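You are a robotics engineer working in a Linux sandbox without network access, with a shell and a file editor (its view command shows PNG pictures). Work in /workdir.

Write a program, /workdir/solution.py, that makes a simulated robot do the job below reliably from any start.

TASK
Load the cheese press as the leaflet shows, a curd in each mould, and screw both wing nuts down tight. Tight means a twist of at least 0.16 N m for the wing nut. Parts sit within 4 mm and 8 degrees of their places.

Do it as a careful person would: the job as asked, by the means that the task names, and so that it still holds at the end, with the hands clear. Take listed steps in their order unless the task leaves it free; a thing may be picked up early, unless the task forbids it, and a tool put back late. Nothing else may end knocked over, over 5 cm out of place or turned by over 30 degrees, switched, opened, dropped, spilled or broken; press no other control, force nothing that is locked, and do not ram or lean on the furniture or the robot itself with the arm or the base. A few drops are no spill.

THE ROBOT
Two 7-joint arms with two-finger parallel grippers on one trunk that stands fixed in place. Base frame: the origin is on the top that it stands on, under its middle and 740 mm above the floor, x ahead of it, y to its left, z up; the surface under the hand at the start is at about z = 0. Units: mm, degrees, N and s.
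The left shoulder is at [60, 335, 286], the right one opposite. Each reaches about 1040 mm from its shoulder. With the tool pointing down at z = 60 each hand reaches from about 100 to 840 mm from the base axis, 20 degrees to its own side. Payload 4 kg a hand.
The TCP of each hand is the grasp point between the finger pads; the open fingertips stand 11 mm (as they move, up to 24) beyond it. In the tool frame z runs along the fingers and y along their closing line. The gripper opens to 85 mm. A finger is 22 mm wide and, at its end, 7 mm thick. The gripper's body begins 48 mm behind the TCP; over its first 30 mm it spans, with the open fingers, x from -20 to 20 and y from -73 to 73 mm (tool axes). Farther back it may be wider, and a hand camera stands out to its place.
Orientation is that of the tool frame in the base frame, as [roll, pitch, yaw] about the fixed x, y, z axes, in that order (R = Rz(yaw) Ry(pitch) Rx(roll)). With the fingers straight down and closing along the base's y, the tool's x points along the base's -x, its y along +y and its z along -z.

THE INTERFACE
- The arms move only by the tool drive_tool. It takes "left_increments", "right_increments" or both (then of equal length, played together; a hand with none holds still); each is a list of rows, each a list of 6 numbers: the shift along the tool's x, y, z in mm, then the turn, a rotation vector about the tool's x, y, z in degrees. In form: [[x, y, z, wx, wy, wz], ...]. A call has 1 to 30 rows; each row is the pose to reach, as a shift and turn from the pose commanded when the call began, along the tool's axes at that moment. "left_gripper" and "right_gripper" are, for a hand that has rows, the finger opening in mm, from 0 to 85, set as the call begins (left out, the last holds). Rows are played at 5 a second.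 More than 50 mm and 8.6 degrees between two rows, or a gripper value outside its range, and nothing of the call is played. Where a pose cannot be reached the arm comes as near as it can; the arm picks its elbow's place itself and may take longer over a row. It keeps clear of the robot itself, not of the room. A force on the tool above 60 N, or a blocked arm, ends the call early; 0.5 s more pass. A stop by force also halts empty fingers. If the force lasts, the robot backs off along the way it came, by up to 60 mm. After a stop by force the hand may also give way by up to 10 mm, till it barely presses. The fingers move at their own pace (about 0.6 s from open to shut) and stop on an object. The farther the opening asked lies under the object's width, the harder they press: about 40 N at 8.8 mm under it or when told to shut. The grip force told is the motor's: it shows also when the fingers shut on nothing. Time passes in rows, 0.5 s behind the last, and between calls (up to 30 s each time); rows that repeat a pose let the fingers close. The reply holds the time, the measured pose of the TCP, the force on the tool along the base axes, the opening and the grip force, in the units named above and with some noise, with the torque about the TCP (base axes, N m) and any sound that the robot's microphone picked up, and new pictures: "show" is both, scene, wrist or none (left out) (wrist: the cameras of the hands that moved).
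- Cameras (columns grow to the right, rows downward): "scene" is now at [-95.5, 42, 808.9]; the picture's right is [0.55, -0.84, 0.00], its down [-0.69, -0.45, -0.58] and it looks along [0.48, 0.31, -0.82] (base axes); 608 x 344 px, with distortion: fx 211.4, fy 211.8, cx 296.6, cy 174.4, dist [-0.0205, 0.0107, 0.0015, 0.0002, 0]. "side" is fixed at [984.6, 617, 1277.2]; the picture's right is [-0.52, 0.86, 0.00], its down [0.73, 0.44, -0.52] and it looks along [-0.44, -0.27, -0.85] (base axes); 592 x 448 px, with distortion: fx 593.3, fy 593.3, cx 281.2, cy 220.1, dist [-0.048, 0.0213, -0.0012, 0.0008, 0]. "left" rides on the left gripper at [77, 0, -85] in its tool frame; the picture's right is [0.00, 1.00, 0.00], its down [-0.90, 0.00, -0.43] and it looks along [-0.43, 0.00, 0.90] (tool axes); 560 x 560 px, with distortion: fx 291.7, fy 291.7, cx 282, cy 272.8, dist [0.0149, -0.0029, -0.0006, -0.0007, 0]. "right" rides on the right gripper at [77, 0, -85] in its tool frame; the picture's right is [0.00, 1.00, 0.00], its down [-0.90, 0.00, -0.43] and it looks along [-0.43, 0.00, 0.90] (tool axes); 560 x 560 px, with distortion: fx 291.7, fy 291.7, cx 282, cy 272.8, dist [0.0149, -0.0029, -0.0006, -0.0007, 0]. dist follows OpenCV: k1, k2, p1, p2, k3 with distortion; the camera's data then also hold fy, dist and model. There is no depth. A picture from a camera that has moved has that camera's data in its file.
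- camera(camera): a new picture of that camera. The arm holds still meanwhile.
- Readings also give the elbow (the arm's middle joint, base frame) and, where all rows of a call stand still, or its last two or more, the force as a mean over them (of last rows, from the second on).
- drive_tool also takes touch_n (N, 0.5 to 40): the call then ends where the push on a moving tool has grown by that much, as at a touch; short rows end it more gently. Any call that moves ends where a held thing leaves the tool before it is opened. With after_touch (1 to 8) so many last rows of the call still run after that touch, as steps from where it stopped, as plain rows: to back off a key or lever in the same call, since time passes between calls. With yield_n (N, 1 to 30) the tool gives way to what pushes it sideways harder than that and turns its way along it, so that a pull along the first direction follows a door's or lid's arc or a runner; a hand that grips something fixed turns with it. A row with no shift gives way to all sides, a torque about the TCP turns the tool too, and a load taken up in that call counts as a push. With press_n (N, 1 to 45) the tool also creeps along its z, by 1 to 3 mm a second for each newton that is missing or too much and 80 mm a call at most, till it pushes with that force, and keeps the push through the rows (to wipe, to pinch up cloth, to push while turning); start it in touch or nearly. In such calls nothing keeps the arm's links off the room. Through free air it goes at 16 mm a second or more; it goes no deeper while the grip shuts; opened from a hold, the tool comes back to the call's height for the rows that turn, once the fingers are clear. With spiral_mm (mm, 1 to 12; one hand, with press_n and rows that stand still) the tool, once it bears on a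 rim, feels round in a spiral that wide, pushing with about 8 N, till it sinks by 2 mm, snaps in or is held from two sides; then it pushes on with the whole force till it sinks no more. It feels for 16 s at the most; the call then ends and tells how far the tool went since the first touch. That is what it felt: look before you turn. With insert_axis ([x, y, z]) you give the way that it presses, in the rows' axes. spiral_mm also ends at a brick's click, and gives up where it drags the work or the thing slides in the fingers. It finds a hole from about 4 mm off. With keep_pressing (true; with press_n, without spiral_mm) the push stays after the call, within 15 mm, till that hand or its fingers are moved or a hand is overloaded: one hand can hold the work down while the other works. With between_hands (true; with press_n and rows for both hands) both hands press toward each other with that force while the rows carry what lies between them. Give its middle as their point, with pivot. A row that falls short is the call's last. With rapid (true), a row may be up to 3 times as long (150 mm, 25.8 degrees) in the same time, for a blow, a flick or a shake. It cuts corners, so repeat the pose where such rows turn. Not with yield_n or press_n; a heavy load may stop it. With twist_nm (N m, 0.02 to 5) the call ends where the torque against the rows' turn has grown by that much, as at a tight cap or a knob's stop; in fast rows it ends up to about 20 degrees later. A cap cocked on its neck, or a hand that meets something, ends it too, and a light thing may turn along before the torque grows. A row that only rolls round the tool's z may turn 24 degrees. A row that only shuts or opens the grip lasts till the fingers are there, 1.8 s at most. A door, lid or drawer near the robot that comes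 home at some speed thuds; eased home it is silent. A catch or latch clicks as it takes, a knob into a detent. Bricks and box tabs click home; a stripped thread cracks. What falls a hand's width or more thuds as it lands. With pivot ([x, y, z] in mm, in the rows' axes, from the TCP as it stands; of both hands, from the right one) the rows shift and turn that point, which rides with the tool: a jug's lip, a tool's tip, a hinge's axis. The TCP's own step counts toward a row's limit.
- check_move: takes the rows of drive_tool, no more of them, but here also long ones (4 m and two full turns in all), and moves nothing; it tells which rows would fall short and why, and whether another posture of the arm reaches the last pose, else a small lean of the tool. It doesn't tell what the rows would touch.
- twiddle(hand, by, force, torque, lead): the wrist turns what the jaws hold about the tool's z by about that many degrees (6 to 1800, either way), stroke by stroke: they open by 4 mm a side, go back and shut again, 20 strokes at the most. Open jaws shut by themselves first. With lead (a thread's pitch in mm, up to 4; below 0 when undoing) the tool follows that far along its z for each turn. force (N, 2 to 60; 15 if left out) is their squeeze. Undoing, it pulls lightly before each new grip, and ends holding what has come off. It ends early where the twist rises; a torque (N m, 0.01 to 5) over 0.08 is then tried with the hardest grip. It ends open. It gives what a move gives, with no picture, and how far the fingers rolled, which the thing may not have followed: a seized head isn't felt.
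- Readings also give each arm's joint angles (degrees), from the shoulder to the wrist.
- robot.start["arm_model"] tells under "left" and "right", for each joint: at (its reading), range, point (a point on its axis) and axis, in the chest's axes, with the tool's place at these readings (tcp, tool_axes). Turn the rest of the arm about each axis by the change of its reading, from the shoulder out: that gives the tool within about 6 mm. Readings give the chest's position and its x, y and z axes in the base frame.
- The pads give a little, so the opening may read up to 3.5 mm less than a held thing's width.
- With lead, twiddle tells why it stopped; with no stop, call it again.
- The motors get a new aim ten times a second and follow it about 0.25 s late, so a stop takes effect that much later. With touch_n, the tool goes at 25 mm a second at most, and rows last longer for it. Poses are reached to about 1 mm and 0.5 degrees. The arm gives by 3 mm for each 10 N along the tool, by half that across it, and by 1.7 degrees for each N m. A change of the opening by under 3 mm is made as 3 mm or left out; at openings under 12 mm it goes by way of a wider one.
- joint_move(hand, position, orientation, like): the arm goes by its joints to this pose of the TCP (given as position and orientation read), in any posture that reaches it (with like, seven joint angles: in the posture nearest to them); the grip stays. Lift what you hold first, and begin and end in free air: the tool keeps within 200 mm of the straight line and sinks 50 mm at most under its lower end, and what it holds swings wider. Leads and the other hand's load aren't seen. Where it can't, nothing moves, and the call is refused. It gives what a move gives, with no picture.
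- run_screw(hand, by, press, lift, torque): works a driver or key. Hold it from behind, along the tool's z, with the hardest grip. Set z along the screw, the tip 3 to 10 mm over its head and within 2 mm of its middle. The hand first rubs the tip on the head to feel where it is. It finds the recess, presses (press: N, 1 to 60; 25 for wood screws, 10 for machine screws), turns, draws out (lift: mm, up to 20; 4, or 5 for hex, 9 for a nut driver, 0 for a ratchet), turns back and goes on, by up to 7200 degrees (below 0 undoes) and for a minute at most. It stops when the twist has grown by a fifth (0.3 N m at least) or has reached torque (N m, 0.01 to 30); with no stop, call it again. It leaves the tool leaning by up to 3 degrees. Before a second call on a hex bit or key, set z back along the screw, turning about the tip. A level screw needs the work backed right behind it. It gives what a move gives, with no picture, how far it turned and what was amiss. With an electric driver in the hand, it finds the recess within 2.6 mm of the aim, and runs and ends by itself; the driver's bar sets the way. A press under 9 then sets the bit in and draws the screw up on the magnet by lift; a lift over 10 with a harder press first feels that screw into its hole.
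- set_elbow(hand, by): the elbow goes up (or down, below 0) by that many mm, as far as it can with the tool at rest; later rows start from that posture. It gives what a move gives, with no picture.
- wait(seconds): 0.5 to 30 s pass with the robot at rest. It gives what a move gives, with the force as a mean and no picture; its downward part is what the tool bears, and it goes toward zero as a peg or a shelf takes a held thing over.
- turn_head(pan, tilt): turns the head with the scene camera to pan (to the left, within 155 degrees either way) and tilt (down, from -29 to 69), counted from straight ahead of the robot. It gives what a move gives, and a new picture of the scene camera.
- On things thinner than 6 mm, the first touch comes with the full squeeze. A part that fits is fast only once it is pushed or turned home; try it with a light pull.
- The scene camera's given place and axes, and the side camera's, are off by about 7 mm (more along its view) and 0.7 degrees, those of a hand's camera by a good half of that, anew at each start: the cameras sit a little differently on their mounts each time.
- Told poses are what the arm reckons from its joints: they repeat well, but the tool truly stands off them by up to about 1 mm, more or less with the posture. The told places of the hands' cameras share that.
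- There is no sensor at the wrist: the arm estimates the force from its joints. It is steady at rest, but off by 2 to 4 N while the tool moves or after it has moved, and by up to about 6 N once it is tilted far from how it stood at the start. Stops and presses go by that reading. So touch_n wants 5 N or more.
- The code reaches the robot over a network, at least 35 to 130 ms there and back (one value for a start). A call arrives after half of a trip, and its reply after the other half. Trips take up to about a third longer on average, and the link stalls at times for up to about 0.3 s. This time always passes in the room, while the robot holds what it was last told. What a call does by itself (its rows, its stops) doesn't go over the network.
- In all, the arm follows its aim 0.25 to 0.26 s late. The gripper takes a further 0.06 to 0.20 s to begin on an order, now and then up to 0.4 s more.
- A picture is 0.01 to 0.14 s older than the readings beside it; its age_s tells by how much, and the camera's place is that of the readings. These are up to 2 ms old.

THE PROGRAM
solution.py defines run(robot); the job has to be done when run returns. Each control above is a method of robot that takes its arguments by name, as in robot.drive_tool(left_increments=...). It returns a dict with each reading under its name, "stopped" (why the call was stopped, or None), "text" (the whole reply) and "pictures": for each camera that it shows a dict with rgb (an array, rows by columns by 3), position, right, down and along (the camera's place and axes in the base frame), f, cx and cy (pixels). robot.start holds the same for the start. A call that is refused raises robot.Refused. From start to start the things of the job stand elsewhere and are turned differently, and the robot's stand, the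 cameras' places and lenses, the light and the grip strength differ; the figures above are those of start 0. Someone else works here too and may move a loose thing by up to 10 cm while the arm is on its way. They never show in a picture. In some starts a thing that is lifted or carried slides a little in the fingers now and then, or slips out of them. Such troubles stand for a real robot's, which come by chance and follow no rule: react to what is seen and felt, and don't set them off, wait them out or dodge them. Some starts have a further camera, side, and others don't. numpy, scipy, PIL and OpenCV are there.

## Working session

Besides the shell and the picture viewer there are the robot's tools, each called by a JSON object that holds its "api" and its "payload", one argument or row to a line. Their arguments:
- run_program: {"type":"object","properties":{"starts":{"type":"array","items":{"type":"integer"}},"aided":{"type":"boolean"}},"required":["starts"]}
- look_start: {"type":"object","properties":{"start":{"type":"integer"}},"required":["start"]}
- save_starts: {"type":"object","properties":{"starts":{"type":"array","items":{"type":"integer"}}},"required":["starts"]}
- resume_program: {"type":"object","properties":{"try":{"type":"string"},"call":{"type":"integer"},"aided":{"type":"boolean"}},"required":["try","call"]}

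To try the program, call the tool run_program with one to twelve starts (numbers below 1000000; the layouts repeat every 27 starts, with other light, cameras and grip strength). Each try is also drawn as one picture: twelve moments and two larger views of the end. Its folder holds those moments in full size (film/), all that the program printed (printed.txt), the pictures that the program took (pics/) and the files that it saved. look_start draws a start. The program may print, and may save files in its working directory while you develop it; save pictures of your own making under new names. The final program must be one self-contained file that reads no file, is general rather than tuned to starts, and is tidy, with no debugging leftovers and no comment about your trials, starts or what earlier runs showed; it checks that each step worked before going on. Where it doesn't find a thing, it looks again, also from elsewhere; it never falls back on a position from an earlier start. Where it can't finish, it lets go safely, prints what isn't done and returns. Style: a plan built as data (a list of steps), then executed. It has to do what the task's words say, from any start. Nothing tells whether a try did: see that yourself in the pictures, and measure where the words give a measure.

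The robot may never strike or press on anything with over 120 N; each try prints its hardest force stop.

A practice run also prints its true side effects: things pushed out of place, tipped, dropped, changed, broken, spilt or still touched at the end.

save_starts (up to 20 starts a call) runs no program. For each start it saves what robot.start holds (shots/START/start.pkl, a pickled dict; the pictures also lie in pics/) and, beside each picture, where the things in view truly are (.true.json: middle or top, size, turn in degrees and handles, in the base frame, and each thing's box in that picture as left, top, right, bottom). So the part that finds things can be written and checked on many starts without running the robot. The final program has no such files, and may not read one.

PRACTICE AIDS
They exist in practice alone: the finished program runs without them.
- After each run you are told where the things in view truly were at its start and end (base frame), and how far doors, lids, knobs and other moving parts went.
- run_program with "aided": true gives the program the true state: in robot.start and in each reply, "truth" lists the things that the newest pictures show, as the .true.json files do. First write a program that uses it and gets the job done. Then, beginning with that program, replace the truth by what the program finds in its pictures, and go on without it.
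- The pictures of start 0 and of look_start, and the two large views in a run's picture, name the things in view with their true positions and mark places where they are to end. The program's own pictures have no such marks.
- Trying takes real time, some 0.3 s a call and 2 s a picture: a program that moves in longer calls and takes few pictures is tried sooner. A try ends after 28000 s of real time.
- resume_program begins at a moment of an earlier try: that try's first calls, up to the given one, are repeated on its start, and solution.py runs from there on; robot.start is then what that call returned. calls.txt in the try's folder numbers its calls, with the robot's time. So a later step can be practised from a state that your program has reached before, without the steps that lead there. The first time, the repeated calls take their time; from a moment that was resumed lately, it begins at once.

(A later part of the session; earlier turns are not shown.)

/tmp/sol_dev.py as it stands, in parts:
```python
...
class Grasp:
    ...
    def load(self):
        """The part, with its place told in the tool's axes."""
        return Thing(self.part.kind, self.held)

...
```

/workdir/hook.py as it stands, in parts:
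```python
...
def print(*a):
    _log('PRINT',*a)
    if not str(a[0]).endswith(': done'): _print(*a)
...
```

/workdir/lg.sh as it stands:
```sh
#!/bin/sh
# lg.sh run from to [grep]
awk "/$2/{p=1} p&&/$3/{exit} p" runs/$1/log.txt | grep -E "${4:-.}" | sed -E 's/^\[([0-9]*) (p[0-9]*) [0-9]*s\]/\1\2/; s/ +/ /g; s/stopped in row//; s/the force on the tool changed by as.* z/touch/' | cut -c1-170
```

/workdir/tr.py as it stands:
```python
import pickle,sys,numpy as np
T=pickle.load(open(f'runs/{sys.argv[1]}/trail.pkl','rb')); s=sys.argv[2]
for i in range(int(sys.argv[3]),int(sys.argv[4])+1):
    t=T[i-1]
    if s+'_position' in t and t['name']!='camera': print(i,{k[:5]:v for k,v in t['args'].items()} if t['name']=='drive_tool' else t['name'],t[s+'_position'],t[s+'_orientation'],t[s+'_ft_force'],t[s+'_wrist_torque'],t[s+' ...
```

{"api": "run_program", "payload": {
  "starts": [109,117,118,119,120,121,122,123,124,125],
  "aided": true
}}

```text
start 109: the program ran to its end; ended at 2825 s after 1614 calls; force stops 0; side effects: none; picture: runs/040_start109/film.png
truly, at the start (base frame, mm): cheese press base middle [315.0, -86.0, 109.0], turned -99.0 degrees; whey tray middle [134.0, 163.0, 10.0], turned -109.0 degrees; pressing bar middle [226.0, -404.0, 10.0], turned -99.0 degrees; cheese mould middle [285.0, 444.0, 35.0], turned 37.0 degrees; fresh curd middle [413.0, 177.0, 27.0], turned -156.0 degrees; cheese follower middle [406.0, 434.0, 22.0], turned -20.0 degrees; coil spring middle [358.0, -315.0, 20.0], turned -120.0 degrees; thick washer middle [148.0, -190.0, 4.0], turned -13.0 degrees; cheese mould middle [456.0, -1.0, 35.0], turned 14.0 degrees; fresh curd middle [531.0, -89.0, 27.0], turned 27.0 degrees; cheese follower middle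 [613.0, 6.0, 22.0], turned 99.0 degrees; coil spring middle [276.0, -525.0, 9.0], turned -29.0 degrees; thick washer middle [162.0, -258.0, 4.0], turned 14.0 degrees; wing nut middle [419.0, -305.0, 10.0], turned -133.0 degrees; wing nut middle [419.0, -221.0, 10.0], turned -111.0 degrees; leaflet middle [562.0, -422.0, 133.0], turned -98.0 degrees
truly, at the end (base frame, mm): cheese press base middle [316.0, -86.0, 109.0], turned -98.0 degrees; whey tray middle [317.0, -85.0, 45.0], turned -98.0 degrees; pressing bar middle [316.0, -85.0, 151.0], turned -98.0 degrees; cheese mould middle [311.0, -124.0, 74.0], turned -6.0 degrees; cheese follower middle [323.0, -46.0, 119.0], turned -91.0 degrees; coil spring middle [332.0, 26.0, 181.0], turned 4.0 degrees; thick washer middle [299.0, -196.0, 205.0], turned -168.0 degrees; cheese mould middle [323.0, -46.0, 74.0], turned 31.0 degrees; fresh curd middle [311.0, -125.0, 70.0], turned 4.0 degrees; cheese follower middle [311.0, -125.0, 119.0], turned 91.0 degrees; coil spring middle [300.0, -196.0, 181.0], turned 111.0 degrees; thick washer middle [332.0, 24.0, 205.0], turned 100.0 degrees; wing nut middle [332.0, 25.0, 221.0], turned -55.0 degrees; wing nut middle [299.0, -197.0, 221.0], turned -175.0 degrees; peg board middle [300.0, -387.0, 12.0], turned -98.0 degrees; leaflet middle [562.0, -422.0, 133.0], turned -98.0 degrees
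fit the first mould: injected
fit the second mould: the fingers did not get hold of it
fit the second mould: the fingers did not get hold of it
fit the first follower: injected
fit the first spring: injected
fit the first spring: the spring is not where it was
fit the first spring: it lies otherwise than was thought
fit the first spring: the fingers did not get hold of it
fit the first spring: the spring is not where it was
fit the second spring: the fingers did not get hold of it
fit the second spring: injected
fit the second spring: the spring is not where it was
fit the first washer: injected
fit the second washer: injected
fit the first wing nut: it slipped out of the fingers
fit the first wing nut: injected
The press is loaded and both wing nuts are tight.

start 117: the program ran to its end; ended at 1575 s after 945 calls; force stops 0; side effects: none; picture: runs/040_start117/film.png
truly, at the start (base frame, mm): cheese press base middle [261.0, -180.0, 109.0], turned -93.0 degrees; whey tray middle [214.0, 102.0, 10.0], turned 102.0 degrees; pressing bar middle [355.0, -496.0, 10.0], turned -78.0 degrees; cheese mould middle [173.0, 306.0, 35.0], turned 170.0 degrees; fresh curd middle [526.0, 261.0, 35.0], turned -170.0 degrees; cheese follower middle [532.0, 42.0, 22.0], turned -2.0 degrees; coil spring middle [413.0, -129.0, 20.0], turned -16.0 degrees; thick washer middle [609.0, -525.0, 4.0], turned -94.0 degrees; cheese mould middle [386.0, 207.0, 35.0], turned -108.0 degrees; fresh curd middle [323.0, 368.0, 27.0], turned -141.0 degrees; cheese follower middle [491.0, -62.0, 22.0], turned -76.0 degrees; coil spring middle [542.0, -597.0, 20.0], turned -157.0 degrees; thick washer middle [499.0, -535.0, 9.0], turned 95.0 degrees; wing nut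 middle [213.0, -426.0, 10.0], turned 144.0 degrees; wing nut middle [518.0, -291.0, 10.0], turned -141.0 degrees; slate board middle [505.0, 193.0, 4.0], turned -82.0 degrees
truly, at the end (base frame, mm): cheese press base middle [262.0, -180.0, 109.0], turned -93.0 degrees; whey tray middle [262.0, -180.0, 45.0], turned 87.0 degrees; pressing bar middle [262.0, -181.0, 151.0], turned 87.0 degrees; cheese mould middle [260.0, -221.0, 74.0], turned -177.0 degrees; fresh curd middle [261.0, -222.0, 70.0], turned 126.0 degrees; cheese follower middle [260.0, -221.0, 119.0], turned -45.0 degrees; coil spring middle [267.0, -68.0, 181.0], turned -79.0 degrees; thick washer middle [256.0, -292.0, 205.0], turned -147.0 degrees; cheese mould middle [264.0, -141.0, 74.0], turned 57.0 degrees; fresh curd middle [264.0, -140.0, 70.0], turned -149.0 degrees; cheese follower middle [264.0, -141.0, 119.0], turned 6.0 degrees; coil spring middle [256.0, -292.0, 181.0], turned -116.0 degrees; thick washer middle [268.0, -68.0, 205.0], turned 162.0 degrees; wing nut middle [268.0, -68.0, 221.0], turned -60.0 degrees; wing nut middle [256.0, -292.0, 221.0], turned -100.0 degrees; peg board middle [446.0, -437.0, 12.0], turned -81.0 degrees
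fit the first mould: stopped in row 6 (left hand): the held thing left the tool; the commanded pose is now the measured one
fit the second mould: stopped in row 4 (left hand): the held thing left the tool; the commanded pose is now the measured one
fit the second curd: the fingers did not get hold of it
fit the first follower: injected
fit the second follower: stopped in row 8 (right hand): the held thing left the tool; the commanded pose is now the measured one
fit the first spring: the spring is not where it was
fit the first washer: injected
fit the second wing nut: injected
The press is loaded and both wing nuts are tight.

start 118: the program ran to its end; ended at 3150 s after 1833 calls; force stops 0; side effects: none; picture: runs/040_start118/film.png
truly, at the start (base frame, mm): cheese press base middle [326.0, -154.0, 109.0], turned -76.0 degrees; whey tray middle [161.0, 142.0, 10.0], turned 33.0 degrees; pressing bar middle [224.0, -598.0, 10.0], turned 69.0 degrees; cheese mould middle [381.0, 167.0, 35.0], turned -79.0 degrees; fresh curd middle [598.0, 146.0, 27.0], turned 0.0 degrees; cheese follower middle [352.0, 78.0, 22.0], turned -63.0 degrees; coil spring middle [503.0, -24.0, 20.0], turned 134.0 degrees; thick washer middle [182.0, -329.0, 4.0], turned 13.0 degrees; cheese mould middle [111.0, -111.0, 35.0], turned -20.0 degrees; fresh curd middle [482.0, -111.0, 27.0], turned -167.0 degrees; cheese follower middle [616.0, -21.0, 22.0], turned -74.0 degrees; coil spring middle [386.0, -538.0, 28.0], turned 140.0 degrees; thick washer middle [453.0, -359.0, 4.0], turned 151.0 degrees; wing nut middle [447.0, -575.0, 10.0], turned 79.0 degrees; wing nut middle [384.0, -657.0, 10.0], turned 58.0 degrees; slate board middle [475.0, 108.0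, 4.0], turned -89.0 degrees
truly, at the end (base frame, mm): cheese press base middle [326.0, -155.0, 109.0], turned -76.0 degrees; whey tray middle [327.0, -155.0, 45.0], turned 104.0 degrees; pressing bar middle [326.0, -154.0, 151.0], turned 104.0 degrees; cheese mould middle [317.0, -116.0, 74.0], turned -130.0 degrees; fresh curd middle [335.0, -194.0, 70.0], turned -46.0 degrees; cheese follower middle [317.0, -116.0, 119.0], turned -78.0 degrees; coil spring middle [354.0, -263.0, 181.0], turned 60.0 degrees; thick washer middle [298.0, -47.0, 205.0], turned 35.0 degrees; cheese mould middle [336.0, -194.0, 74.0], turned -2.0 degrees; fresh curd middle [318.0, -116.0, 70.0], turned 102.0 degrees; cheese follower middle [336.0, -194.0, 119.0], turned -104.0 degrees; coil spring middle [299.0, -46.0, 181.0], turned 106.0 degrees; thick washer middle [354.0, -264.0, 205.0], turned 169.0 degrees; wing nut middle [354.0, -263.0, 221.0], turned 77.0 degrees; wing nut middle [299.0, -46.0, 221.0], turned -62.0 degrees; peg board middle [358.0, -456.0, 12.0], turned -81.0 degrees
fit the first mould: injected
fit the second mould: injected
fit the first curd: injected
fit the first curd: the curd is not where it was
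fit the second curd: it lies otherwise than was thought
fit the first follower: injected
fit the second follower: the follower is not where it was
fit the bar: injected
fit the bar: it lies otherwise than was thought
fit the bar: it lies otherwise than was thought
fit the bar: the pressing bar is not where it was
fit the bar: it lies otherwise than was thought
fit the bar: it lies otherwise than was thought
fit the bar: it lies otherwise than was thought
fit the bar: it lies otherwise than was thought
fit the bar: the pressing bar is not where it was
fit the first spring: the spring is not where it was
fit the first spring: injected
fit the second spring: injected
fit the second spring: the spring is not where it was
fit the second spring: the spring is not where it was
fit the second spring: the spring is not where it was
fit the second spring: the spring is not where it was
fit the first wing nut: injected
fit the second wing nut: injected
The press is loaded and both wing nuts are tight.

start 119: the program ran to its end; ended at 1886 s after 1142 calls; force stops 0; side effects: none; picture: runs/040_start119/film.png
truly, at the start (base frame, mm): cheese press base middle [525.0, -132.0, 109.0], turned -108.0 degrees; whey tray middle [246.0, -74.0, 10.0], turned -13.0 degrees; pressing bar middle [815.0, -207.0, 10.0], turned -16.0 degrees; cheese mould middle [45.0, 133.0, 35.0], turned 28.0 degrees; fresh curd middle [535.0, 99.0, 27.0], turned 170.0 degrees; cheese follower middle [247.0, 44.0, 22.0], turned 163.0 degrees; coil spring middle [666.0, -21.0, 20.0], turned -45.0 degrees; thick washer middle [761.0, -104.0, 12.0], turned 29.0 degrees; cheese mould middle [86.0, -49.0, 35.0], turned -9.0 degrees; fresh curd middle [312.0, -262.0, 27.0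], turned -74.0 degrees; cheese follower middle [457.0, 115.0, 22.0], turned 37.0 degrees; coil spring middle [813.0, 1.0, 20.0], turned 48.0 degrees; thick washer middle [652.0, -241.0, 4.0], turned 137.0 degrees; wing nut middle [786.0, -338.0, 10.0], turned -178.0 degrees; wing nut middle [957.0, -110.0, 10.0], turned 103.0 degrees; slate board middle [240.0, 135.0, 4.0], turned -12.0 degrees
truly, at the end (base frame, mm): cheese press base middle [526.0, -132.0, 109.0], turned -108.0 degrees; whey tray middle [527.0, -132.0, 45.0], turned 71.0 degrees; pressing bar middle [526.0, -133.0, 151.0], turned 71.0 degrees; cheese mould middle [540.0, -94.0, 74.0], turned -34.0 degrees; fresh curd middle [517.0, -171.0, 70.0], turned 146.0 degrees; cheese follower middle [515.0, -171.0, 119.0], turned 110.0 degrees; coil spring middle [561.0, -27.0, 181.0], turned 5.0 degrees; thick washer middle [562.0, -26.0, 205.0], turned 44.0 degrees; cheese mould middle [515.0, -171.0, 74.0], turned -112.0 degrees; fresh curd middle [540.0, -93.0, 70.0], turned -50.0 degrees; cheese follower middle [540.0, -94.0, 119.0], turned -21.0 degrees; coil spring middle [490.0, -238.0, 181.0], turned 21.0 degrees; thick washer middle [491.0, -239.0, 205.0], turned 120.0 degrees; wing nut middle [491.0, -239.0, 221.0], turned -95.0 degrees; wing nut middle [562.0, -26.0, 221.0], turned 95.0 degrees
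fit the tray: injected
fit the first mould: injected
fit the second mould: injected
fit the second mould: it lies otherwise than was thought
fit the first curd: injected
fit the second curd: it lies otherwise than was thought
fit the first follower: the follower is not where it was
fit the second follower: injected
fit the first spring: injected
fit the second spring: injected
fit the first washer: injected
fit the first wing nut: injected
fit the second wing nut: injected
The press is loaded and both wing nuts are tight.

start 120: the program ran to its end; ended at 1529 s after 908 calls; force stops 0; side effects: none; picture: runs/040_start120/film.png
truly, at the start (base frame, mm): cheese press base middle [309.0, 162.0, 109.0], turned -107.0 degrees; whey tray middle [282.0, 474.0, 10.0], turned 2.0 degrees; pressing bar middle [77.0, -137.0, 10.0], turned 81.0 degrees; cheese mould middle [485.0, 599.0, 35.0], turned 174.0 degrees; fresh curd middle [592.0, 549.0, 27.0], turned 59.0 degrees; cheese follower middle [493.0, 212.0, 22.0], turned -156.0 degrees; coil spring middle [479.0, 119.0, 20.0], turned -138.0 degrees; thick washer middle [131.0, 121.0, 4.0], turned -173.0 degrees; cheese mould middle [363.0, 639.0, 35.0], turned -131.0 degrees; fresh curd middle [630.0, 333.0, 27.0], turned -84.0 degrees; cheese follower middle [592.0, 240.0, 22.0], turned -4.0 degrees; coil spring middle [169.0, -92.0, 28.0], turned 147.0 degrees; thick washer middle [308.0, -223.0, 4.0], turned 28.0 degrees; wing nut middle [404.0, -15.0, 10.0], turned 72.0 degrees; wing nut middle [341.0, -151.0, 10.0], turned 86.0 degrees; slate board middle [518.0, 420.0, 4.0], turned -103.0 degrees
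truly, at the end (base frame, mm): cheese press base middle [308.0, 162.0, 109.0], turned -108.0 degrees; whey tray middle [307.0, 161.0, 45.0], turned -108.0 degrees; pressing bar middle [309.0, 161.0, 151.0], turned 72.0 degrees; cheese mould middle [295.0, 123.0, 74.0], turned 77.0 degrees; fresh curd middle [295.0, 124.0, 70.0], turned -1.0 degrees; cheese follower middle [320.0, 199.0, 119.0], turned 173.0 degrees; coil spring middle [273.0, 55.0, 181.0], turned -123.0 degrees; thick washer middle [273.0, 55.0, 205.0], turned 165.0 degrees; cheese mould middle [320.0, 199.0, 74.0], turned 156.0 degrees; fresh curd middle [319.0, 199.0, 70.0], turned -114.0 degrees; cheese follower middle [296.0, 123.0, 119.0], turned -37.0 degrees; coil spring middle [343.0, 267.0, 181.0], turned -172.0 degrees; thick washer middle [344.0, 268.0, 205.0], turned 77.0 degrees; wing nut middle [343.0, 268.0, 221.0], turned -126.0 degrees; wing nut middle [273.0, 55.0, 221.0], turned 135.0 degrees; slate board middle [518.0, 420.0, 4.0], turned -103.0 degrees
fit the first mould: injected
fit the first follower: injected
fit the second follower: injected
fit the bar: injected
fit the second spring: injected
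fit the second wing nut: drive_tool was refused: row 1 steps farther than a row can; nothing moved
The press is loaded and both wing nuts are tight.

start 121: the program ran to its end; ended at 1373 s after 812 calls; force stops 0; side effects: none; picture: runs/040_start121/film.png
truly, at the start (base frame, mm): cheese press base middle [317.0, 182.0, 109.0], turned -87.0 degrees; whey tray middle [145.0, 515.0, 10.0], turned 164.0 degrees; pressing bar middle [273.0, -132.0, 10.0], turned -88.0 degrees; cheese mould middle [360.0, 522.0, 35.0], turned -93.0 degrees; fresh curd middle [471.0, 214.0, 27.0], turned -26.0 degrees; cheese follower middle [213.0, 394.0, 22.0], turned -131.0 degrees; coil spring middle [452.0, 125.0, 20.0], turned -38.0 degrees; thick washer middle [469.0, -195.0, 4.0], turned 97.0 degrees; cheese mould middle [508.0, 331.0, 35.0], turned -136.0 degrees; fresh curd middle [359.0, 403.0, 27.0], turned 48.0 degrees; cheese follower middle [156.0, 99.0, 22.0], turned -72.0 degrees; coil spring middle [455.0, 69.0, 20.0], turned -66.0 degrees; thick washer middle [192.0, -124.0, 4.0], turned 27.0 degrees; wing nut middle [84.0, -10.0, 10.0], turned 95.0 degrees; wing nut middle [422.0, -144.0, 10.0], turned -5.0 degrees; slate board middle [464.0, 478.0, 4.0], turned -88.0 degrees
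truly, at the end (base frame, mm): cheese press base middle [318.0, 182.0, 109.0], turned -87.0 degrees; whey tray middle [319.0, 182.0, 45.0], turned 93.0 degrees; pressing bar middle [319.0, 183.0, 151.0], turned -87.0 degrees; cheese mould middle [317.0, 221.0, 74.0], turned -175.0 degrees; fresh curd middle [322.0, 141.0, 70.0], turned -45.0 degrees; cheese follower middle [317.0, 222.0, 119.0], turned -149.0 degrees; coil spring middle [324.0, 70.0, 181.0], turned -55.0 degrees; thick washer middle [314.0, 294.0, 205.0], turned 146.0 degrees; cheese mould middle [321.0, 141.0, 74.0], turned -168.0 degrees; fresh curd middle [318.0, 221.0, 70.0], turned 11.0 degrees; cheese follower middle [322.0, 141.0, 119.0], turned -89.0 degrees; coil spring middle [314.0, 293.0, 181.0], turned -102.0 degrees; thick washer middle [324.0, 70.0, 205.0], turned 59.0 degrees; wing nut middle [313.0, 294.0, 221.0], turned -104.0 degrees; wing nut middle [324.0, 70.0, 221.0], turned -154.0 degrees; slate board middle [464.0, 478.0, 4.0], turned -88.0 degrees
fit the tray: injected
fit the first follower: injected
fit the bar: injected
fit the first spring: injected
fit the first wing nut: joint_move was refused: it found no way there; nothing moved
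fit the first wing nut: joint_move was refused: it found no way there; nothing moved
fit the first wing nut: joint_move was refused: it found no way there; nothing moved
The press is loaded and both wing nuts are tight.

start 122: the program ran to its end; ended at 1452 s after 856 calls; force stops 0; side effects: none; picture: runs/040_start122/film.png
truly, at the start (base frame, mm): cheese press base middle [265.0, -132.0, 109.0], turned -79.0 degrees; whey tray middle [86.0, 164.0, 10.0], turned 23.0 degrees; pressing bar middle [228.0, -554.0, 10.0], turned -100.0 degrees; cheese mould middle [218.0, 345.0, 35.0], turned -67.0 degrees; fresh curd middle [344.0, 308.0, 27.0], turned 95.0 degrees; cheese follower middle [497.0, -98.0, 22.0], turned 158.0 degrees; coil spring middle [297.0, -309.0, 20.0], turned -87.0 degrees; thick washer middle [433.0, -440.0, 4.0], turned 11.0 degrees; cheese mould middle [498.0, 23.0, 35.0], turned 23.0 degrees; fresh curd middle [291.0, 110.0, 27.0], turned -101.0 degrees; cheese follower middle [95.0, -63.0, 22.0], turned 73.0 degrees; coil spring middle [506.0, -601.0, 20.0], turned -84.0 degrees; thick washer middle [325.0, -537.0, 8.0], turned 129.0 degrees; wing nut middle [444.0, -525.0, 10.0], turned 108.0 degrees; wing nut middle [464.0, -362.0, 10.0], turned -118.0 degrees; peg board middle [350.0, -453.0, 12.0], turned -79.0 degrees
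truly, at the end (base frame, mm): cheese press base middle [264.0, -132.0, 109.0], turned -78.0 degrees; whey tray middle [264.0, -131.0, 45.0], turned 102.0 degrees; pressing bar middle [263.0, -132.0, 151.0], turned -78.0 degrees; cheese mould middle [255.0, -93.0, 74.0], turned -71.0 degrees; fresh curd middle [256.0, -93.0, 70.0], turned 36.0 degrees; cheese follower middle [272.0, -170.0, 119.0], turned 145.0 degrees; coil spring middle [287.0, -241.0, 181.0], turned -55.0 degrees; thick washer middle [287.0, -242.0, 205.0], turned 47.0 degrees; cheese mould middle [272.0, -170.0, 74.0], turned -7.0 degrees; fresh curd middle [272.0, -171.0, 70.0], turned -130.0 degrees; cheese follower middle [255.0, -93.0, 119.0], turned 121.0 degrees; coil spring middle [241.0, -22.0, 181.0], turned -178.0 degrees; thick washer middle [241.0, -22.0, 205.0], turned 50.0 degrees; wing nut middle [242.0, -22.0, 221.0], turned -34.0 degrees; wing nut middle [287.0, -242.0, 221.0], turned -85.0 degrees; peg board middle [350.0, -453.0, 12.0], turned -79.0 degrees
fit the second curd: injected
fit the first follower: injected
fit the first spring: injected
fit the second washer: it lies otherwise than was thought
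fit the second washer: injected
The press is loaded and both wing nuts are tight.

start 123: the program ran to its end; ended at 1608 s after 948 calls; force stops 0; side effects: none; picture: runs/040_start123/film.png
truly, at the start (base frame, mm): cheese press base middle [333.0, -115.0, 109.0], turned -84.0 degrees; whey tray middle [118.0, 147.0, 10.0], turned 93.0 degrees; pressing bar middle [304.0, -446.0, 10.0], turned 110.0 degrees; cheese mould middle [256.0, 321.0, 35.0], turned 8.0 degrees; fresh curd middle [467.0, 390.0, 27.0], turned -104.0 degrees; cheese follower middle [453.0, -6.0, 22.0], turned 84.0 degrees; coil spring middle [458.0, -344.0, 20.0], turned 8.0 degrees; thick washer middle [173.0, -444.0, 4.0], turned 75.0 degrees; cheese mould middle [358.0, 140.0, 35.0], turned -115.0 degrees; fresh curd middle [612.0, 57.0, 27.0], turned -44.0 degrees; cheese follower middle [477.0, -84.0, 22.0], turned -109.0 degrees; coil spring middle [509.0, -194.0, 20.0], turned -113.0 degrees; thick washer middle [418.0, -535.0, 11.0], turned -42.0 degrees; wing nut middle [166.0, -197.0, 10.0], turned 106.0 degrees; wing nut middle [520.0, -408.0, 10.0], turned -19.0 degrees; peg board middle [399.0, -429.0, 12.0], turned -83.0 degrees
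truly, at the end (base frame, mm): cheese press base middle [334.0, -115.0, 109.0], turned -84.0 degrees; whey tray middle [334.0, -114.0, 45.0], turned 96.0 degrees; pressing bar middle [334.0, -115.0, 151.0], turned 96.0 degrees; cheese mould middle [338.0, -155.0, 74.0], turned -123.0 degrees; fresh curd middle [329.0, -76.0, 70.0], turned -165.0 degrees; cheese follower middle [330.0, -76.0, 119.0], turned 84.0 degrees; coil spring middle [345.0, -226.0, 181.0], turned 28.0 degrees; thick washer middle [322.0, -4.0, 205.0], turned 107.0 degrees; cheese mould middle [330.0, -76.0, 74.0], turned 142.0 degrees; fresh curd middle [339.0, -154.0, 70.0], turned -73.0 degrees; cheese follower middle [338.0, -155.0, 119.0], turned -125.0 degrees; coil spring middle [323.0, -3.0, 181.0], turned 141.0 degrees; thick washer middle [345.0, -226.0, 205.0], turned 64.0 degrees; wing nut middle [322.0, -3.0, 221.0], turned -60.0 degrees; wing nut middle [345.0, -226.0, 221.0], turned 90.0 degrees; peg board middle [399.0, -429.0, 12.0], turned -83.0 degrees
fit the tray: the fingers did not get hold of it
fit the first mould: injected
fit the bar: injected
fit the first spring: injected
fit the first washer: injected
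fit the second wing nut: drive_tool was refused: row 1 steps farther than a row can; nothing moved
The press is loaded and both wing nuts are tight.

start 124: the program ran to its end; ended at 447 s after 273 calls; force stops 0; side effects: none; picture: runs/040_start124/film.png
truly, at the start (base frame, mm): cheese press base middle [338.0, 130.0, 109.0], turned -104.0 degrees; whey tray middle [336.0, 411.0, 10.0], turned -3.0 degrees; pressing bar middle [215.0, -190.0, 10.0], turned -103.0 degrees; cheese mould middle [430.0, 526.0, 35.0], turned 103.0 degrees; fresh curd middle [530.0, 139.0, 27.0], turned -88.0 degrees; cheese follower middle [511.0, 433.0, 22.0], turned -153.0 degrees; coil spring middle [465.0, 46.0, 20.0], turned -149.0 degrees; thick washer middle [158.0, 65.0, 4.0], turned 157.0 degrees; cheese mould middle [265.0, 574.0, 35.0], turned -47.0 degrees; fresh curd middle [573.0, 301.0, 35.0], turned -145.0 degrees; cheese follower middle [187.0, 147.0, 22.0], turned 44.0 degrees; coil spring middle [552.0, 14.0, 20.0], turned -109.0 degrees; thick washer middle [94.0, -204.0, 4.0], turned -33.0 degrees; wing nut middle [409.0, -100.0, 10.0], turned 12.0 degrees; wing nut middle [335.0, -330.0, 10.0], turned -125.0 degrees; peg board middle [290.0, -180.0, 12.0], turned -98.0 degrees
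truly, at the end (base frame, mm): 
fit the tray: injected
fit the tray: the fingers did not get hold of it
fit the first mould: injected
fit the second mould: injected
fit the second mould: it lies otherwise than was thought
fit the second mould: it lies otherwise than was thought
fit the second mould: it lies otherwise than was thought
fit the second mould: it lies otherwise than was thought
fit the second mould: it lies otherwise than was thought
fit the second mould: it lies otherwise than was thought
fit the second mould: it lies otherwise than was thought
fit the second mould: it lies otherwise than was thought
fit the second mould: it lies otherwise than was thought
fit the second mould: it lies otherwise than was thought
fit the second mould: it lies otherwise than was thought
Stopped: no way was found to fit the second mould. Not done: fit the second mould, fit the first curd, fit the second curd, fit the first follower, fit the second follower, fit the bar, fit the first spring, fit the second spring, fit the first washer, fit the second washer, fit the first wing nut, tighten the first wing nut, fit the second wing nut, tighten the second wing nut.

start 125: the program ran to its end; ended at 1781 s after 1064 calls; force stops 0; side effects: cheese curd broken; picture: runs/040_start125/film.png
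truly, at the start (base frame, mm): cheese press base middle [367.0, -173.0, 109.0], turned -79.0 degrees; whey tray middle [184.0, 127.0, 10.0], turned -130.0 degrees; pressing bar middle [324.0, -533.0, 10.0], turned -82.0 degrees; cheese mould middle [426.0, 290.0, 35.0], turned -143.0 degrees; fresh curd middle [399.0, 87.0, 27.0], turned 26.0 degrees; cheese follower middle [201.0, -69.0, 22.0], turned -71.0 degrees; coil spring middle [228.0, -332.0, 20.0], turned 136.0 degrees; thick washer middle [545.0, -153.0, 4.0], turned 160.0 degrees; cheese mould middle [461.0, 183.0, 35.0], turned -166.0 degrees; fresh curd middle [628.0, 103.0, 27.0], turned -66.0 degrees; cheese follower middle [571.0, -227.0, 22.0], turned -171.0 degrees; coil spring middle [203.0, -175.0, 20.0], turned -40.0 degrees; thick washer middle [459.0, -468.0, 4.0], turned 134.0 degrees; wing nut middle [468.0, -642.0, 10.0], turned 70.0 degrees; wing nut middle [153.0, -305.0, 10.0], turned -66.0 degrees; slate board middle [563.0, 146.0, 4.0], turned -90.0 degrees
truly, at the end (base frame, mm): cheese press base middle [367.0, -173.0, 109.0], turned -78.0 degrees; whey tray middle [367.0, -173.0, 45.0], turned -78.0 degrees; pressing bar middle [367.0, -173.0, 151.0], turned -78.0 degrees; cheese mould middle [359.0, -135.0, 74.0], turned 92.0 degrees; fresh curd middle [358.0, -137.0, 70.0], turned -149.0 degrees; cheese follower middle [359.0, -135.0, 119.0], turned -56.0 degrees; coil spring middle [390.0, -283.0, 181.0], turned 138.0 degrees; thick washer middle [390.0, -282.0, 205.0], turned 161.0 degrees; cheese mould middle [375.0, -213.0, 74.0], turned 163.0 degrees; fresh curd middle [374.0, -214.0, 70.0], turned -106.0 degrees; cheese follower middle [375.0, -213.0, 119.0],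 turned -163.0 degrees; coil spring middle [345.0, -63.0, 181.0], turned -23.0 degrees; thick washer middle [343.0, -63.0, 205.0], turned -164.0 degrees; wing nut middle [344.0, -63.0, 221.0], turned 15.0 degrees; wing nut middle [390.0, -283.0, 221.0], turned -95.0 degrees; peg board middle [390.0, -475.0, 12.0], turned -86.0 degrees
fit the second mould: injected
fit the second mould: it lies otherwise than was thought
fit the first curd: injected
fit the second curd: it lies otherwise than was thought
fit the bar: injected
fit the first spring: injected
fit the first washer: injected
fit the second washer: injected
fit the first wing nut: injected
fit the second wing nut: it lies otherwise than was thought
fit the second wing nut: the wing nut is not where it was
fit the second wing nut: injected
The press is loaded and both wing nuts are tight.
```

```bash
cd /workdir; grep -A45 "INJECT drop mould" runs/040_start124/log.txt | tail -42 | sed -E 's/^\[([0-9]*) (p[0-9]*) [0-9]*s\]/\1\2/; s/ +/ /g' | grep -v ===== | cut -c1-190 | head -30; for s in 120 123; do grep -B6 "was refused" runs/040_start$s/log.txt | cut -c1-170; done; grep -B4 -A3 "was refused" runs/040_start121/log.txt | cut -c1-200
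```

```text
231p49 plan left [294.1 661.2 35. ] tilt 180 hl [-74.7 -45. ] [385.3 518.1 34.3] hl [-60. 45.] 11.28
234p50 refine mould 0.87 [ 0.3 -0.4 -0. ] tilt 180.00 
234p50 PRINT fit the second mould: it lies otherwise than was thought
234p50 plan left [294.4 660.9 35. ] tilt 180 hl [-33.4 -45. ] [385.3 518.1 34.3] hl [-60. 45.] 11.35
237p51 refine mould 0.87 [-0.1 0.5 0. ] tilt 180.00 
239p52 refine mould 0.66 [ 1.5 -0.5 -0. ] tilt 180.00 
239p52 PRINT fit the second mould: it lies otherwise than was thought
239p52 plan left [295.2 661.1 35. ] tilt 180 hl [-68.4 -45. ] [385.3 518.1 34.3] hl [-60. 45.] 11.29
242p53 refine mould 0.88 [-0.9 0.2 0. ] tilt 180.00 
242p53 PRINT fit the second mould: it lies otherwise than was thought
242p53 plan left [294.2 661.4 35. ] tilt 180 hl [-69.7 -45. ] [385.3 518.1 34.3] hl [-60. 45.] 11.29
245p54 refine mould 0.84 [ 0. -0.1 0. ] tilt 180.00 
247p55 refine mould 0.69 [ 0.6 -0.8 -0. ] tilt 180.00 
247p55 PRINT fit the second mould: it lies otherwise than was thought
247p55 plan left [294.5 660.7 35. ] tilt 180 hl [-20.7 -45. ] [385.3 518.1 34.3] hl [-60. 45.] 11.37
250p56 refine mould 0.82 [-0. 0.5 0. ] tilt 180.00 
250p56 PRINT fit the second mould: it lies otherwise than was thought
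250p56 plan left [294.6 661.3 35. ] tilt 180 hl [ -7.6 -45. ] [385.3 518.1 34.4] hl [-60. 45.] 11.39
253p57 refine mould 0.80 [-0.2 0.2 0. ] tilt 180.00 
253p57 PRINT fit the second mould: it lies otherwise than was thought
253p57 plan left [294.3 661.4 35. ] tilt 180 hl [ 2.3 -45. ] [385.3 518.1 34.3] hl [-60. 45.] 11.40
256p58 refine mould 0.81 [0.3 0.2 0. ] tilt 180.00 
256p58 PRINT fit the second mould: it lies otherwise than was thought
256p58 plan left [294.6 661.6 35. ] tilt 180 hl [ 1.1 -45. ] [385.3 518.1 34.3] hl [-60. 45.] 11.40
259p59 refine mould 0.80 [ 0.1 -0.2 0. ] tilt 180.00 
261p60 refine mould 0.59 [ 1. 0.1 -0. ] tilt 180.00 
261p60 PRINT fit the second mould: it lies otherwise than was thought
261p60 plan left [295.5 661.6 35. ] tilt 180 hl [ 0.8 -45. ] [385.3 518.1 34.4] hl [-60. 45.] 11.40
264p61 refine mould 0.80 [-0.8 -0.3 0. ] tilt 180.00 
264p61 PRINT fit the second mould: it lies otherwise than was thought
[768 p106 1278s]  picked w 47.90 F 26.10 strain 7.80
[774 p106 1288s] ===== fit the second wing nut
[774 p106 1288s] plan left [480.2 120.3   9.8] tilt 90 hl [ 59.9 -35. ] [476.3 105.6  25. ] hl [75.  54.9] 5.55
[777 p107 1292s]  refine wing nut 0.84 [-0.1 -1.1 -0.3] tilt 90.01 err [-0.9 -0.8 -0.4] ttilt 90 dyaw -0.0
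[779 p108 1293s]  refine wing nut 0.82 [ 0.2 -0.2 -0. ] tilt 90.02 err [-0.7 -1.  -0.4] ttilt 90 dyaw 1.0
[782 p108 1298s]  picked w 47.90 F 21.50 strain 11.00
[784 p108 1300s] PRINT fit the second wing nut: drive_tool was refused: row 1 steps farther than a row can; nothing moved
[818 p112 1370s]  picked w 47.90 F 19.80 strain 6.06
[825 p112 1384s] ===== fit the second wing nut
[825 p112 1384s] plan left [509.2 -31.4  10. ] tilt 90 hl [ 59.9 -45. ] [516.4 -19.   25.8] hl [-120.    45.1] 4.48
[828 p113 1388s]  refine wing nut 0.87 [ 0.1  0.3 -0.4] tilt 89.99 err [-0.6 -0.  -0.4] ttilt 90 dyaw -0.7
[830 p114 1389s]  refine wing nut 0.70 [ 0.9  1.  -0. ] tilt 90.00 err [ 0.3  1.  -0.4] ttilt 90 dyaw -0.2
[836 p114 1396s]  picked w 47.90 F 17.90 strain 10.00
[837 p114 1398s] PRINT fit the second wing nut: drive_tool was refused: row 1 steps farther than a row can; nothing moved
[567 p95 905s]  refine wing nut 0.76 [-0.3 -1.7 -0. ] tilt 90.00 err [-2.  -1.7 -0.4] ttilt 90 dyaw -0.2
[576 p95 914s]  picked w 47.90 F 19.50 strain 3.50
[584 p95 934s] ===== fit the first wing nut
[584 p95 934s] plan left [510.  181.1  12. ] tilt 0 hl [-15.2   0. ] final hl [72.8  0. ] 0.55
[588 p95 948s] PRINT fit the first wing nut: joint_move was refused: it found no way there; nothing moved
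[588 p95 948s] ===== fit the first wing nut
[588 p95 948s] plan left [510.  181.1  12. ] tilt 0 hl [-15.2   0. ] final hl [72.8  0. ] 0.55
[588 p95 948s] PRINT fit the first wing nut: joint_move was refused: it found no way there; nothing moved
[588 p95 948s] ===== fit the first wing nut
[588 p95 948s] plan left [510.  181.1  12. ] tilt 0 hl [-15.2   0. ] final hl [72.8  0. ] 0.55
[588 p95 948s] PRINT fit the first wing nut: joint_move was refused: it found no way there; nothing moved
[588 p95 948s] ===== fit the first wing nut
[588 p95 948s] plan left [510.  181.1  12. ] tilt 0 hl [-15.2   0. ] final hl [72.8  0. ] 0.55
[594 p96 970s]  refine wing nut 0.77 [ 1.2 -0.6  0. ] tilt 0.00 err [ 0.2 -0.6  0. ] ttilt 0 dyaw 0.7
```

```bash
cd /workdir && ./lg.sh 040_start125 "fit the second mould" "fit the first follower" | cut -c1-160; ls runs/040_start125; cat cg.py
```

```text
105p31 ===== fit the second mould
105p31 plan left [425.6 290.8 35. ] tilt 0 hl [98. 12.] final hl [60.1 12. ] 0.66
112p32 refine mould 0.92 [-0.4 -0.4 -0. ] tilt 0.00 err [-0.7 0.4 0. ] ttilt 0
114p33 refine mould 0.90 [ 0.3 -0.1 0. ] tilt 0.00 err [-0.5 0.3 0. ] ttilt 0
123p33 picked w 58.00 F 26.10 strain 1.30
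126p33 INJECT drop mould [488. 203.4 75.7] [ -6.1 -10.3 0. ]
128p33 PRINT fit the second mould: injected
129p33 ===== fit the second mould
141p36 search mould 3 160 (array([561. , 172.1, 36.7]), 90, np.float64(0.96), 0.7, 'err [ 0. 0.1 -0.3] ttilt 90')
141p36 plan left [561. 172.1 37.1] tilt 90 hl [-19.5 -24. ] [515.4 -20.6 51. ] hl [-120. 51.] 5.85
147p37 refine mould 0.78 [ 0.9 -0.1 0. ] tilt 90.00 err [ 0.9 -0.1 0.1] ttilt 90
149p38 refine mould 0.72 [-0.9 0.2 0. ] tilt 90.00 err [0.1 0.1 0.1] ttilt 90
158p38 picked w 56.40 F 21.80 strain 15.40
167p38 ===== fit the second mould
167p38 plan right [510. -29.7 35. ] tilt 0 hl [60. 0.] final hl [58.4 0. ] 0.29
176p39 refine mould 0.67 [ 5.6 14. 1.9] tilt 175.86 err [-1.4 0.3 1.9] ttilt 0
176p39 PRINT fit the second mould: it lies otherwise than was thought
176p39 ===== fit the second mould
176p39 plan left [517.8 -16.3 35. ] tilt 0 hl [-18.8 0. ] final hl [-37.9 0. ] 0.30
186p40 refine mould 0.91 [-0.6 0.5 -0. ] tilt 0.00 err [ 0.3 0.2 -0. ] ttilt 0
188p41 refine mould 0.92 [0.1 0.1 0. ] tilt 0.00 err [0.3 0.3 0. ] ttilt 0
191p41 picked w 57.10 F 26.00 strain 7.50
195p42 hold 0.77 0.77 0.77 0.00 d [-0.1 0. -0. ] rot [ 0. -0.2 -0. ] err [0.2 0.1 0.3] ttilt 0
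195p42 press True 0.81/2.25 0.81/2.26 0.83/0.83 whey tray d [-0. 0.7] err [ 0.1 0.2 -0. ] ttilt 0 dyaw -0.3
200p42 lower {'slowly': 10} 0.00 F [-1.0, 0.2, 5.0]
202p42 lower {'slowly': 5} 0.00 F [-1.6, -0.3, 2.5]
205p43 press True 0.87/2.36 0.85/2.34 press base d [ 0.3 -0.6] err [ 1.4 -0.3 0. ] ttilt 0 dyaw -0.3
205p43 seated 1 0.76 [-0.5 -0.4 0. ] err [-0.2 0.4 -0. ] ttilt 0
205p43 ===== fit the first curd
205p43 plan left [399.7 87.6 27. ] tilt 0 hl [-8.1 0. ] final hl [-31.7 -0. ] 0.43
209p44 refine curd 0.81 [-0.4 -0.1 -0. ] tilt 0.00 err [0.3 0.5 0. ] ttilt 0
211p45 refine curd 0.75 [-0. -0.2 0. ] tilt 0.00 err [0.3 0.4 0. ] ttilt 0
221p45 picked w 42.80 F 3.40 strain 9.60
225p45 INJECT drop curd [425.1 18. 76.1] [ -5. -16.1 0. ]
227p45 PRINT fit the first curd: injected
228p45 ===== fit the first curd
245p48 search curd 3 160 (array([493. , 47.7, 24.8]), 89, np.float64(0.96), 0.73, 'err [-0. 0.7 0.8] ttilt 90')
245p48 plan left [628.3 102.7 27. ] tilt 0 hl [8.2 0. ] final hl [-29.9 -0. ] 0.56
255p49 refine curd 0.79 [-0.1 0.4 -0. ] tilt 0.00 err [0.1 0.1 0. ] ttilt 0
257p50 refine curd 0.79 [-0.2 -0.8 0. ] tilt 0.00 err [-0.2 -0.3 0. ] ttilt 0
266p50 stop  5 (left hand): the held thing left the tool; the comman z [61.4, 350.0]
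269p50 picked w 42.80 F 2.90 strain 13.70
277p51 hold 0.21 0.46 0.22 0.00 d [-0. 0.1 5.5] rot [-0. 0. 0.] err [0.4 0. 0. ] ttilt 1
277p51 press True 0.91/3.15 0.91/3.18 0.68/0.68 mould d [ 0. -0.2] err [-0.2 0.1 -0. ] ttilt 0
280p52 hold 0.44 0.29 0.30 0.00 d [-0.1 0.1 -0. ] rot [-0. 0. 0.] err [ 0.3 0.1 -0.2] ttilt 1
280p52 press True 0.91/3.30 0.91/3.31 0.68/0.68 mould d [0. 0.1] err [-0.2 0.2 -0. ] ttilt 0
285p52 lower {'slowly': 10} 0.00 F [0.2, -1.6, 1.5]
288p53 press True 0.92/3.32 0.92/3.32 press base d [0. 0.3] err [1.4 0. 0. ] ttilt 0 dyaw -0.4
288p53 seated 1 0.67 [-1.2 -0.5 -0. ] err [-0.3 1.1 -0. ] ttilt 0
288p53 ===== fit the second curd
288p53 plan right [493. 47.7 23.5] tilt 90 hl [164.5 -35. ] [402.6 82.7 34.9] hl [150. 55.] 4.64
296p54 refine curd 0.83 [ 1.3 -0.6 0. ] tilt 90.00 err [ 1.3 0.1 -0.5] ttilt 90
298p55 refine curd 0.62 [0.2 0.1 0. ] tilt 90.00 err [ 1.4 0.2 -0.5] ttilt 90
307p55 stop  5 (right hand): the held thing left the tool; the comma z [350.2, 44.5]
310p55 picked w 42.40 F 1.20 strain 17.30
320p55 ===== fit the second curd
320p55 plan right [390.3 89.9 27. ] tilt 0 hl [75. 0.] final hl [58.1 0. ] 0.34
324p56 refine curd 0.55 [-5. 2.8 -0. ] tilt 0.00 err [ 0.4 -0.3 -0. ] ttilt 180
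324p56 PRINT fit the second curd: it lies otherwise than was thought
324p56 ===== fit the second curd
324p56 plan right [385. 93. 27.] tilt 0 hl [70.3 0. ] final hl [50.8 0. ] 0.34
333p57 refine curd 0.66 [-0.3 0. -0. ] tilt 0.00 err [-0.2 0. -0. ] ttilt 180
335p58 refine curd 0.67 [0.6 0.4 0. ] tilt 0.00 err [0.5 0.6 0. ] ttilt 180
342p58 stop  5 (right hand): the held thing left the tool; the comma z [350.2, 62.8]
346p58 picked w 42.40 F 1.00 strain 9.90
355p59 hold 0.19 0.30 0.23 0.00 d [-0. 0.2 7.6] rot [ 0. -0. 0.] err [ 1.1 0.2 -1. ] ttilt 180
355p59 press True 0.93/3.66 0.93/3.66 0.69/0.69 mould d [ 0.2 -0.4] err [ 0. 0.4 -0. ] ttilt 0
358p60 hold 0.27 0.20 0.29 0.00 d [-0.2 0. -0. ] rot [-0. 0. -0.] err [ 1. 0.4 -0.9] ttilt 180
358p60 press True 0.93/3.70 0.93/3.70 0.72/0.72 mould d [ 0. -0.3] err [0.1 0.1 0. ] ttilt 0
360p60 lower {'slowly': 10} 0.00 F [0.1, -0.2, -0.9]
363p61 press True 0.94/3.83 0.94/3.83 press base d [-0. -0.3] err [ 1.5 -0.6 0. ] ttilt 0 dyaw -0.4
363p61 seated 1 0.34 [ 0. -0.9 -0. ] err [1. 0.9 0. ] ttilt 180
370p63 press True 0.96/4.15 0.96/4.15 press base d [0.1 0. ] err [ 1.6 -0.6 0. ] ttilt 0 dyaw -0.3
370p63 seated 3 0.34 [-0.3 -0.7 -0. ] err [0.8 1.1 0. ] ttilt 180
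370p63 askew 0.65 [ 5.8 0.4 -3. ] 16.94
calls.txt
film
film.png
log.txt
pics
printed.txt
solution.py
states.pkl
trail.pkl
import pickle,glob,sys
for r in sorted(glob.glob('runs/0[2-9]*/trail.pkl')):
    if len(sys.argv)>1 and not any(a in r for a in sys.argv[1:]): continue
    T=pickle.load(open(r,'rb')); o=[]
    for i,t in enumerate(T):
        for s in('left','right'):
            g=t['args'].get(s+'_gripper')
            if g is not None and 39<g<42.5:
                j=i+1; F=[]
                while j<len(T) and T[j]['args'].get(s+'_gripper') is None:
                    if s+'_grasp_force' in T[j]: F.append(T[j][s+'_grasp_force'])
                    j+=1
                o.append(f"{i+1}{s[0]}{g}:{t[s+'_gripper_width']}/{t[s+'_grasp_force']}"+(f"[{min(F)},{max(F)}]" if F else ''))
    print(r[5:-10].replace('_start','_'),*o)
```

```bash
cd /workdir && python3 tr.py 040_start120 left 781 787 | cut -c1-170; python3 tr.py 040_start123 left 835 840| cut -c1-170; sed -n 835,841p runs/040_start123/calls.txt | cut -c1-300; python3 - <<'E'
import pickle,numpy as np
T=pickle.load(open('runs/040_start121/trail.pkl','rb'))
for i in range(578,594):
    t=T[i-1]; s='left'
    if s+'_position' in t: print(i,t['name'],t[s+'_position'],t[s+'_orientation'],np.round(t[s+'_joint angles']).astype(int))
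    else: print(i,t['name'])
E
ls runs/040_start124/pics | tail -4
```

```text
781 {'touch': 7.0} [486.6, 130.4, 24.7] [-179.8, 34.9, 60.5] [0.3, 1.5, 0.1] [-0.42, 0.25, 0.13] 63.2 
782 {'left_': 38.0} [486.7, 130.5, 25.0] [-179.8, 34.9, 60.4] [0.6, 1.7, 0.9] [-0.44, 0.23, 0.13] 47.9 
783 {} [486.5, 130.5, 50.1] [-179.8, 34.9, 60.4] [0.9, 1.9, 0.0] [-0.48, 0.27, 0.12] 47.9 
786 {} [562.1, 110.7, 70.2] [-179.8, -13.9, 68.3] [-0.8, 0.1, -1.5] [-0.17, -0.35, -0.2] 47.9 
787 {} [476.4, 104.4, 50.3] [179.9, -55.0, 74.8] [-2.5, -0.5, -2.0] [0.36, -0.63, -0.3] 47.9 
835 {'touch': 7.0} [516.5, -18.6, 23.6] [-180.0, 45.1, 60.9] [0.3, 2.7, 0.2] [-0.15, 0.08, -0.16] 63.7 
836 {'left_': 38.0} [516.5, -18.6, 23.8] [-180.0, 45.1, 60.9] [0.3, 2.8, 0.6] [-0.16, 0.09, -0.15] 47.9 
837 {} [516.4, -18.5, 48.6] [-180.0, 45.0, 60.9] [-1.1, 1.6, -0.3] [-0.07, 0.15, -0.01] 47.9 
838 {} [536.0, 166.3, 68.8] [-179.8, 16.6, 3.9] [-0.8, 1.1, 0.4] [-0.24, -0.29, -0.02] 47.9 
839 {} [666.1, 93.0, 69.7] [-180.0, -16.9, -62.7] [0.1, 1.9, 0.8] [-0.26, 0.16, -0.3] 47.9 
840 {} [516.5, -18.2, 50.8] [-179.6, -45.2, -120.2] [0.3, 2.0, 0.3] [-0.19, 0.16, -0.03] 47.9 
835 1394.8 s drive_tool
836 1396.2 s drive_tool
837 1397.5 s drive_tool
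838 1400.3 s drive_tool
839 1403.1 s drive_tool
840 1405.8 s drive_tool
841 1408.6 s set_elbow
578 drive_tool [279.4, 549.1, 350.5] [179.9, 0.2, 15.1] [-12  -1  32  99   0  82  30]
579 drive_tool [279.4, 549.1, 350.5] [179.9, 0.2, 15.1] [-12  -1  32  99   0  82  30]
580 drive_tool [279.4, 549.1, 350.5] [179.9, 0.2, 15.1] [-12  -1  32  99   0  82  30]
581 set_elbow [279.4, 549.1, 350.5] [179.9, 0.2, 15.1] [-12  -1  32  99   0  82  30]
582 drive_tool [279.4, 549.1, 350.5] [179.9, 0.2, 15.1] [-12  -1  32  99   0  82  30]
583 drive_tool [279.4, 549.1, 350.5] [179.9, 0.2, 15.1] [-12  -1  32  99   0  82  30]
584 drive_tool [279.4, 549.1, 350.5] [179.9, 0.2, 15.1] [-12  -1  32  99   0  82  30]
585 drive_tool [279.4, 549.0, 350.5] [179.9, 0.2, 15.1] [-12  -1  32  99   0  82  30]
586 drive_tool [279.5, 549.0, 350.5] [179.9, 0.2, 15.1] [-12  -1  32  99   0  82  30]
587 drive_tool [279.5, 549.0, 350.5] [179.9, 0.2, 15.1] [-12  -1  32  99   0  82  30]
588 drive_tool [279.4, 549.1, 350.5] [179.9, 0.2, 15.1] [-13  -1  32  99   0  82  30]
589 joint_move [279.4, 549.1, 350.5] [179.9, 0.2, 15.1] [-13  -1  32  99   0  82  30]
590 joint_move [279.4, 549.1, 350.5] [179.9, 0.2, 15.1] [-13  -1  32  99   0  82  30]
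591 check_move
592 drive_tool [451.0, 405.5, 256.8] [-179.9, 0.0, -1.3] [ 3 15 18 99 -5 67 18]
593 drive_tool [509.5, 181.3, 144.7] [-179.8, 0.0, -15.3] [25 32 10 95 -6 53  3]
304_left.json
304_left.png
307_left.json
307_left.png
```

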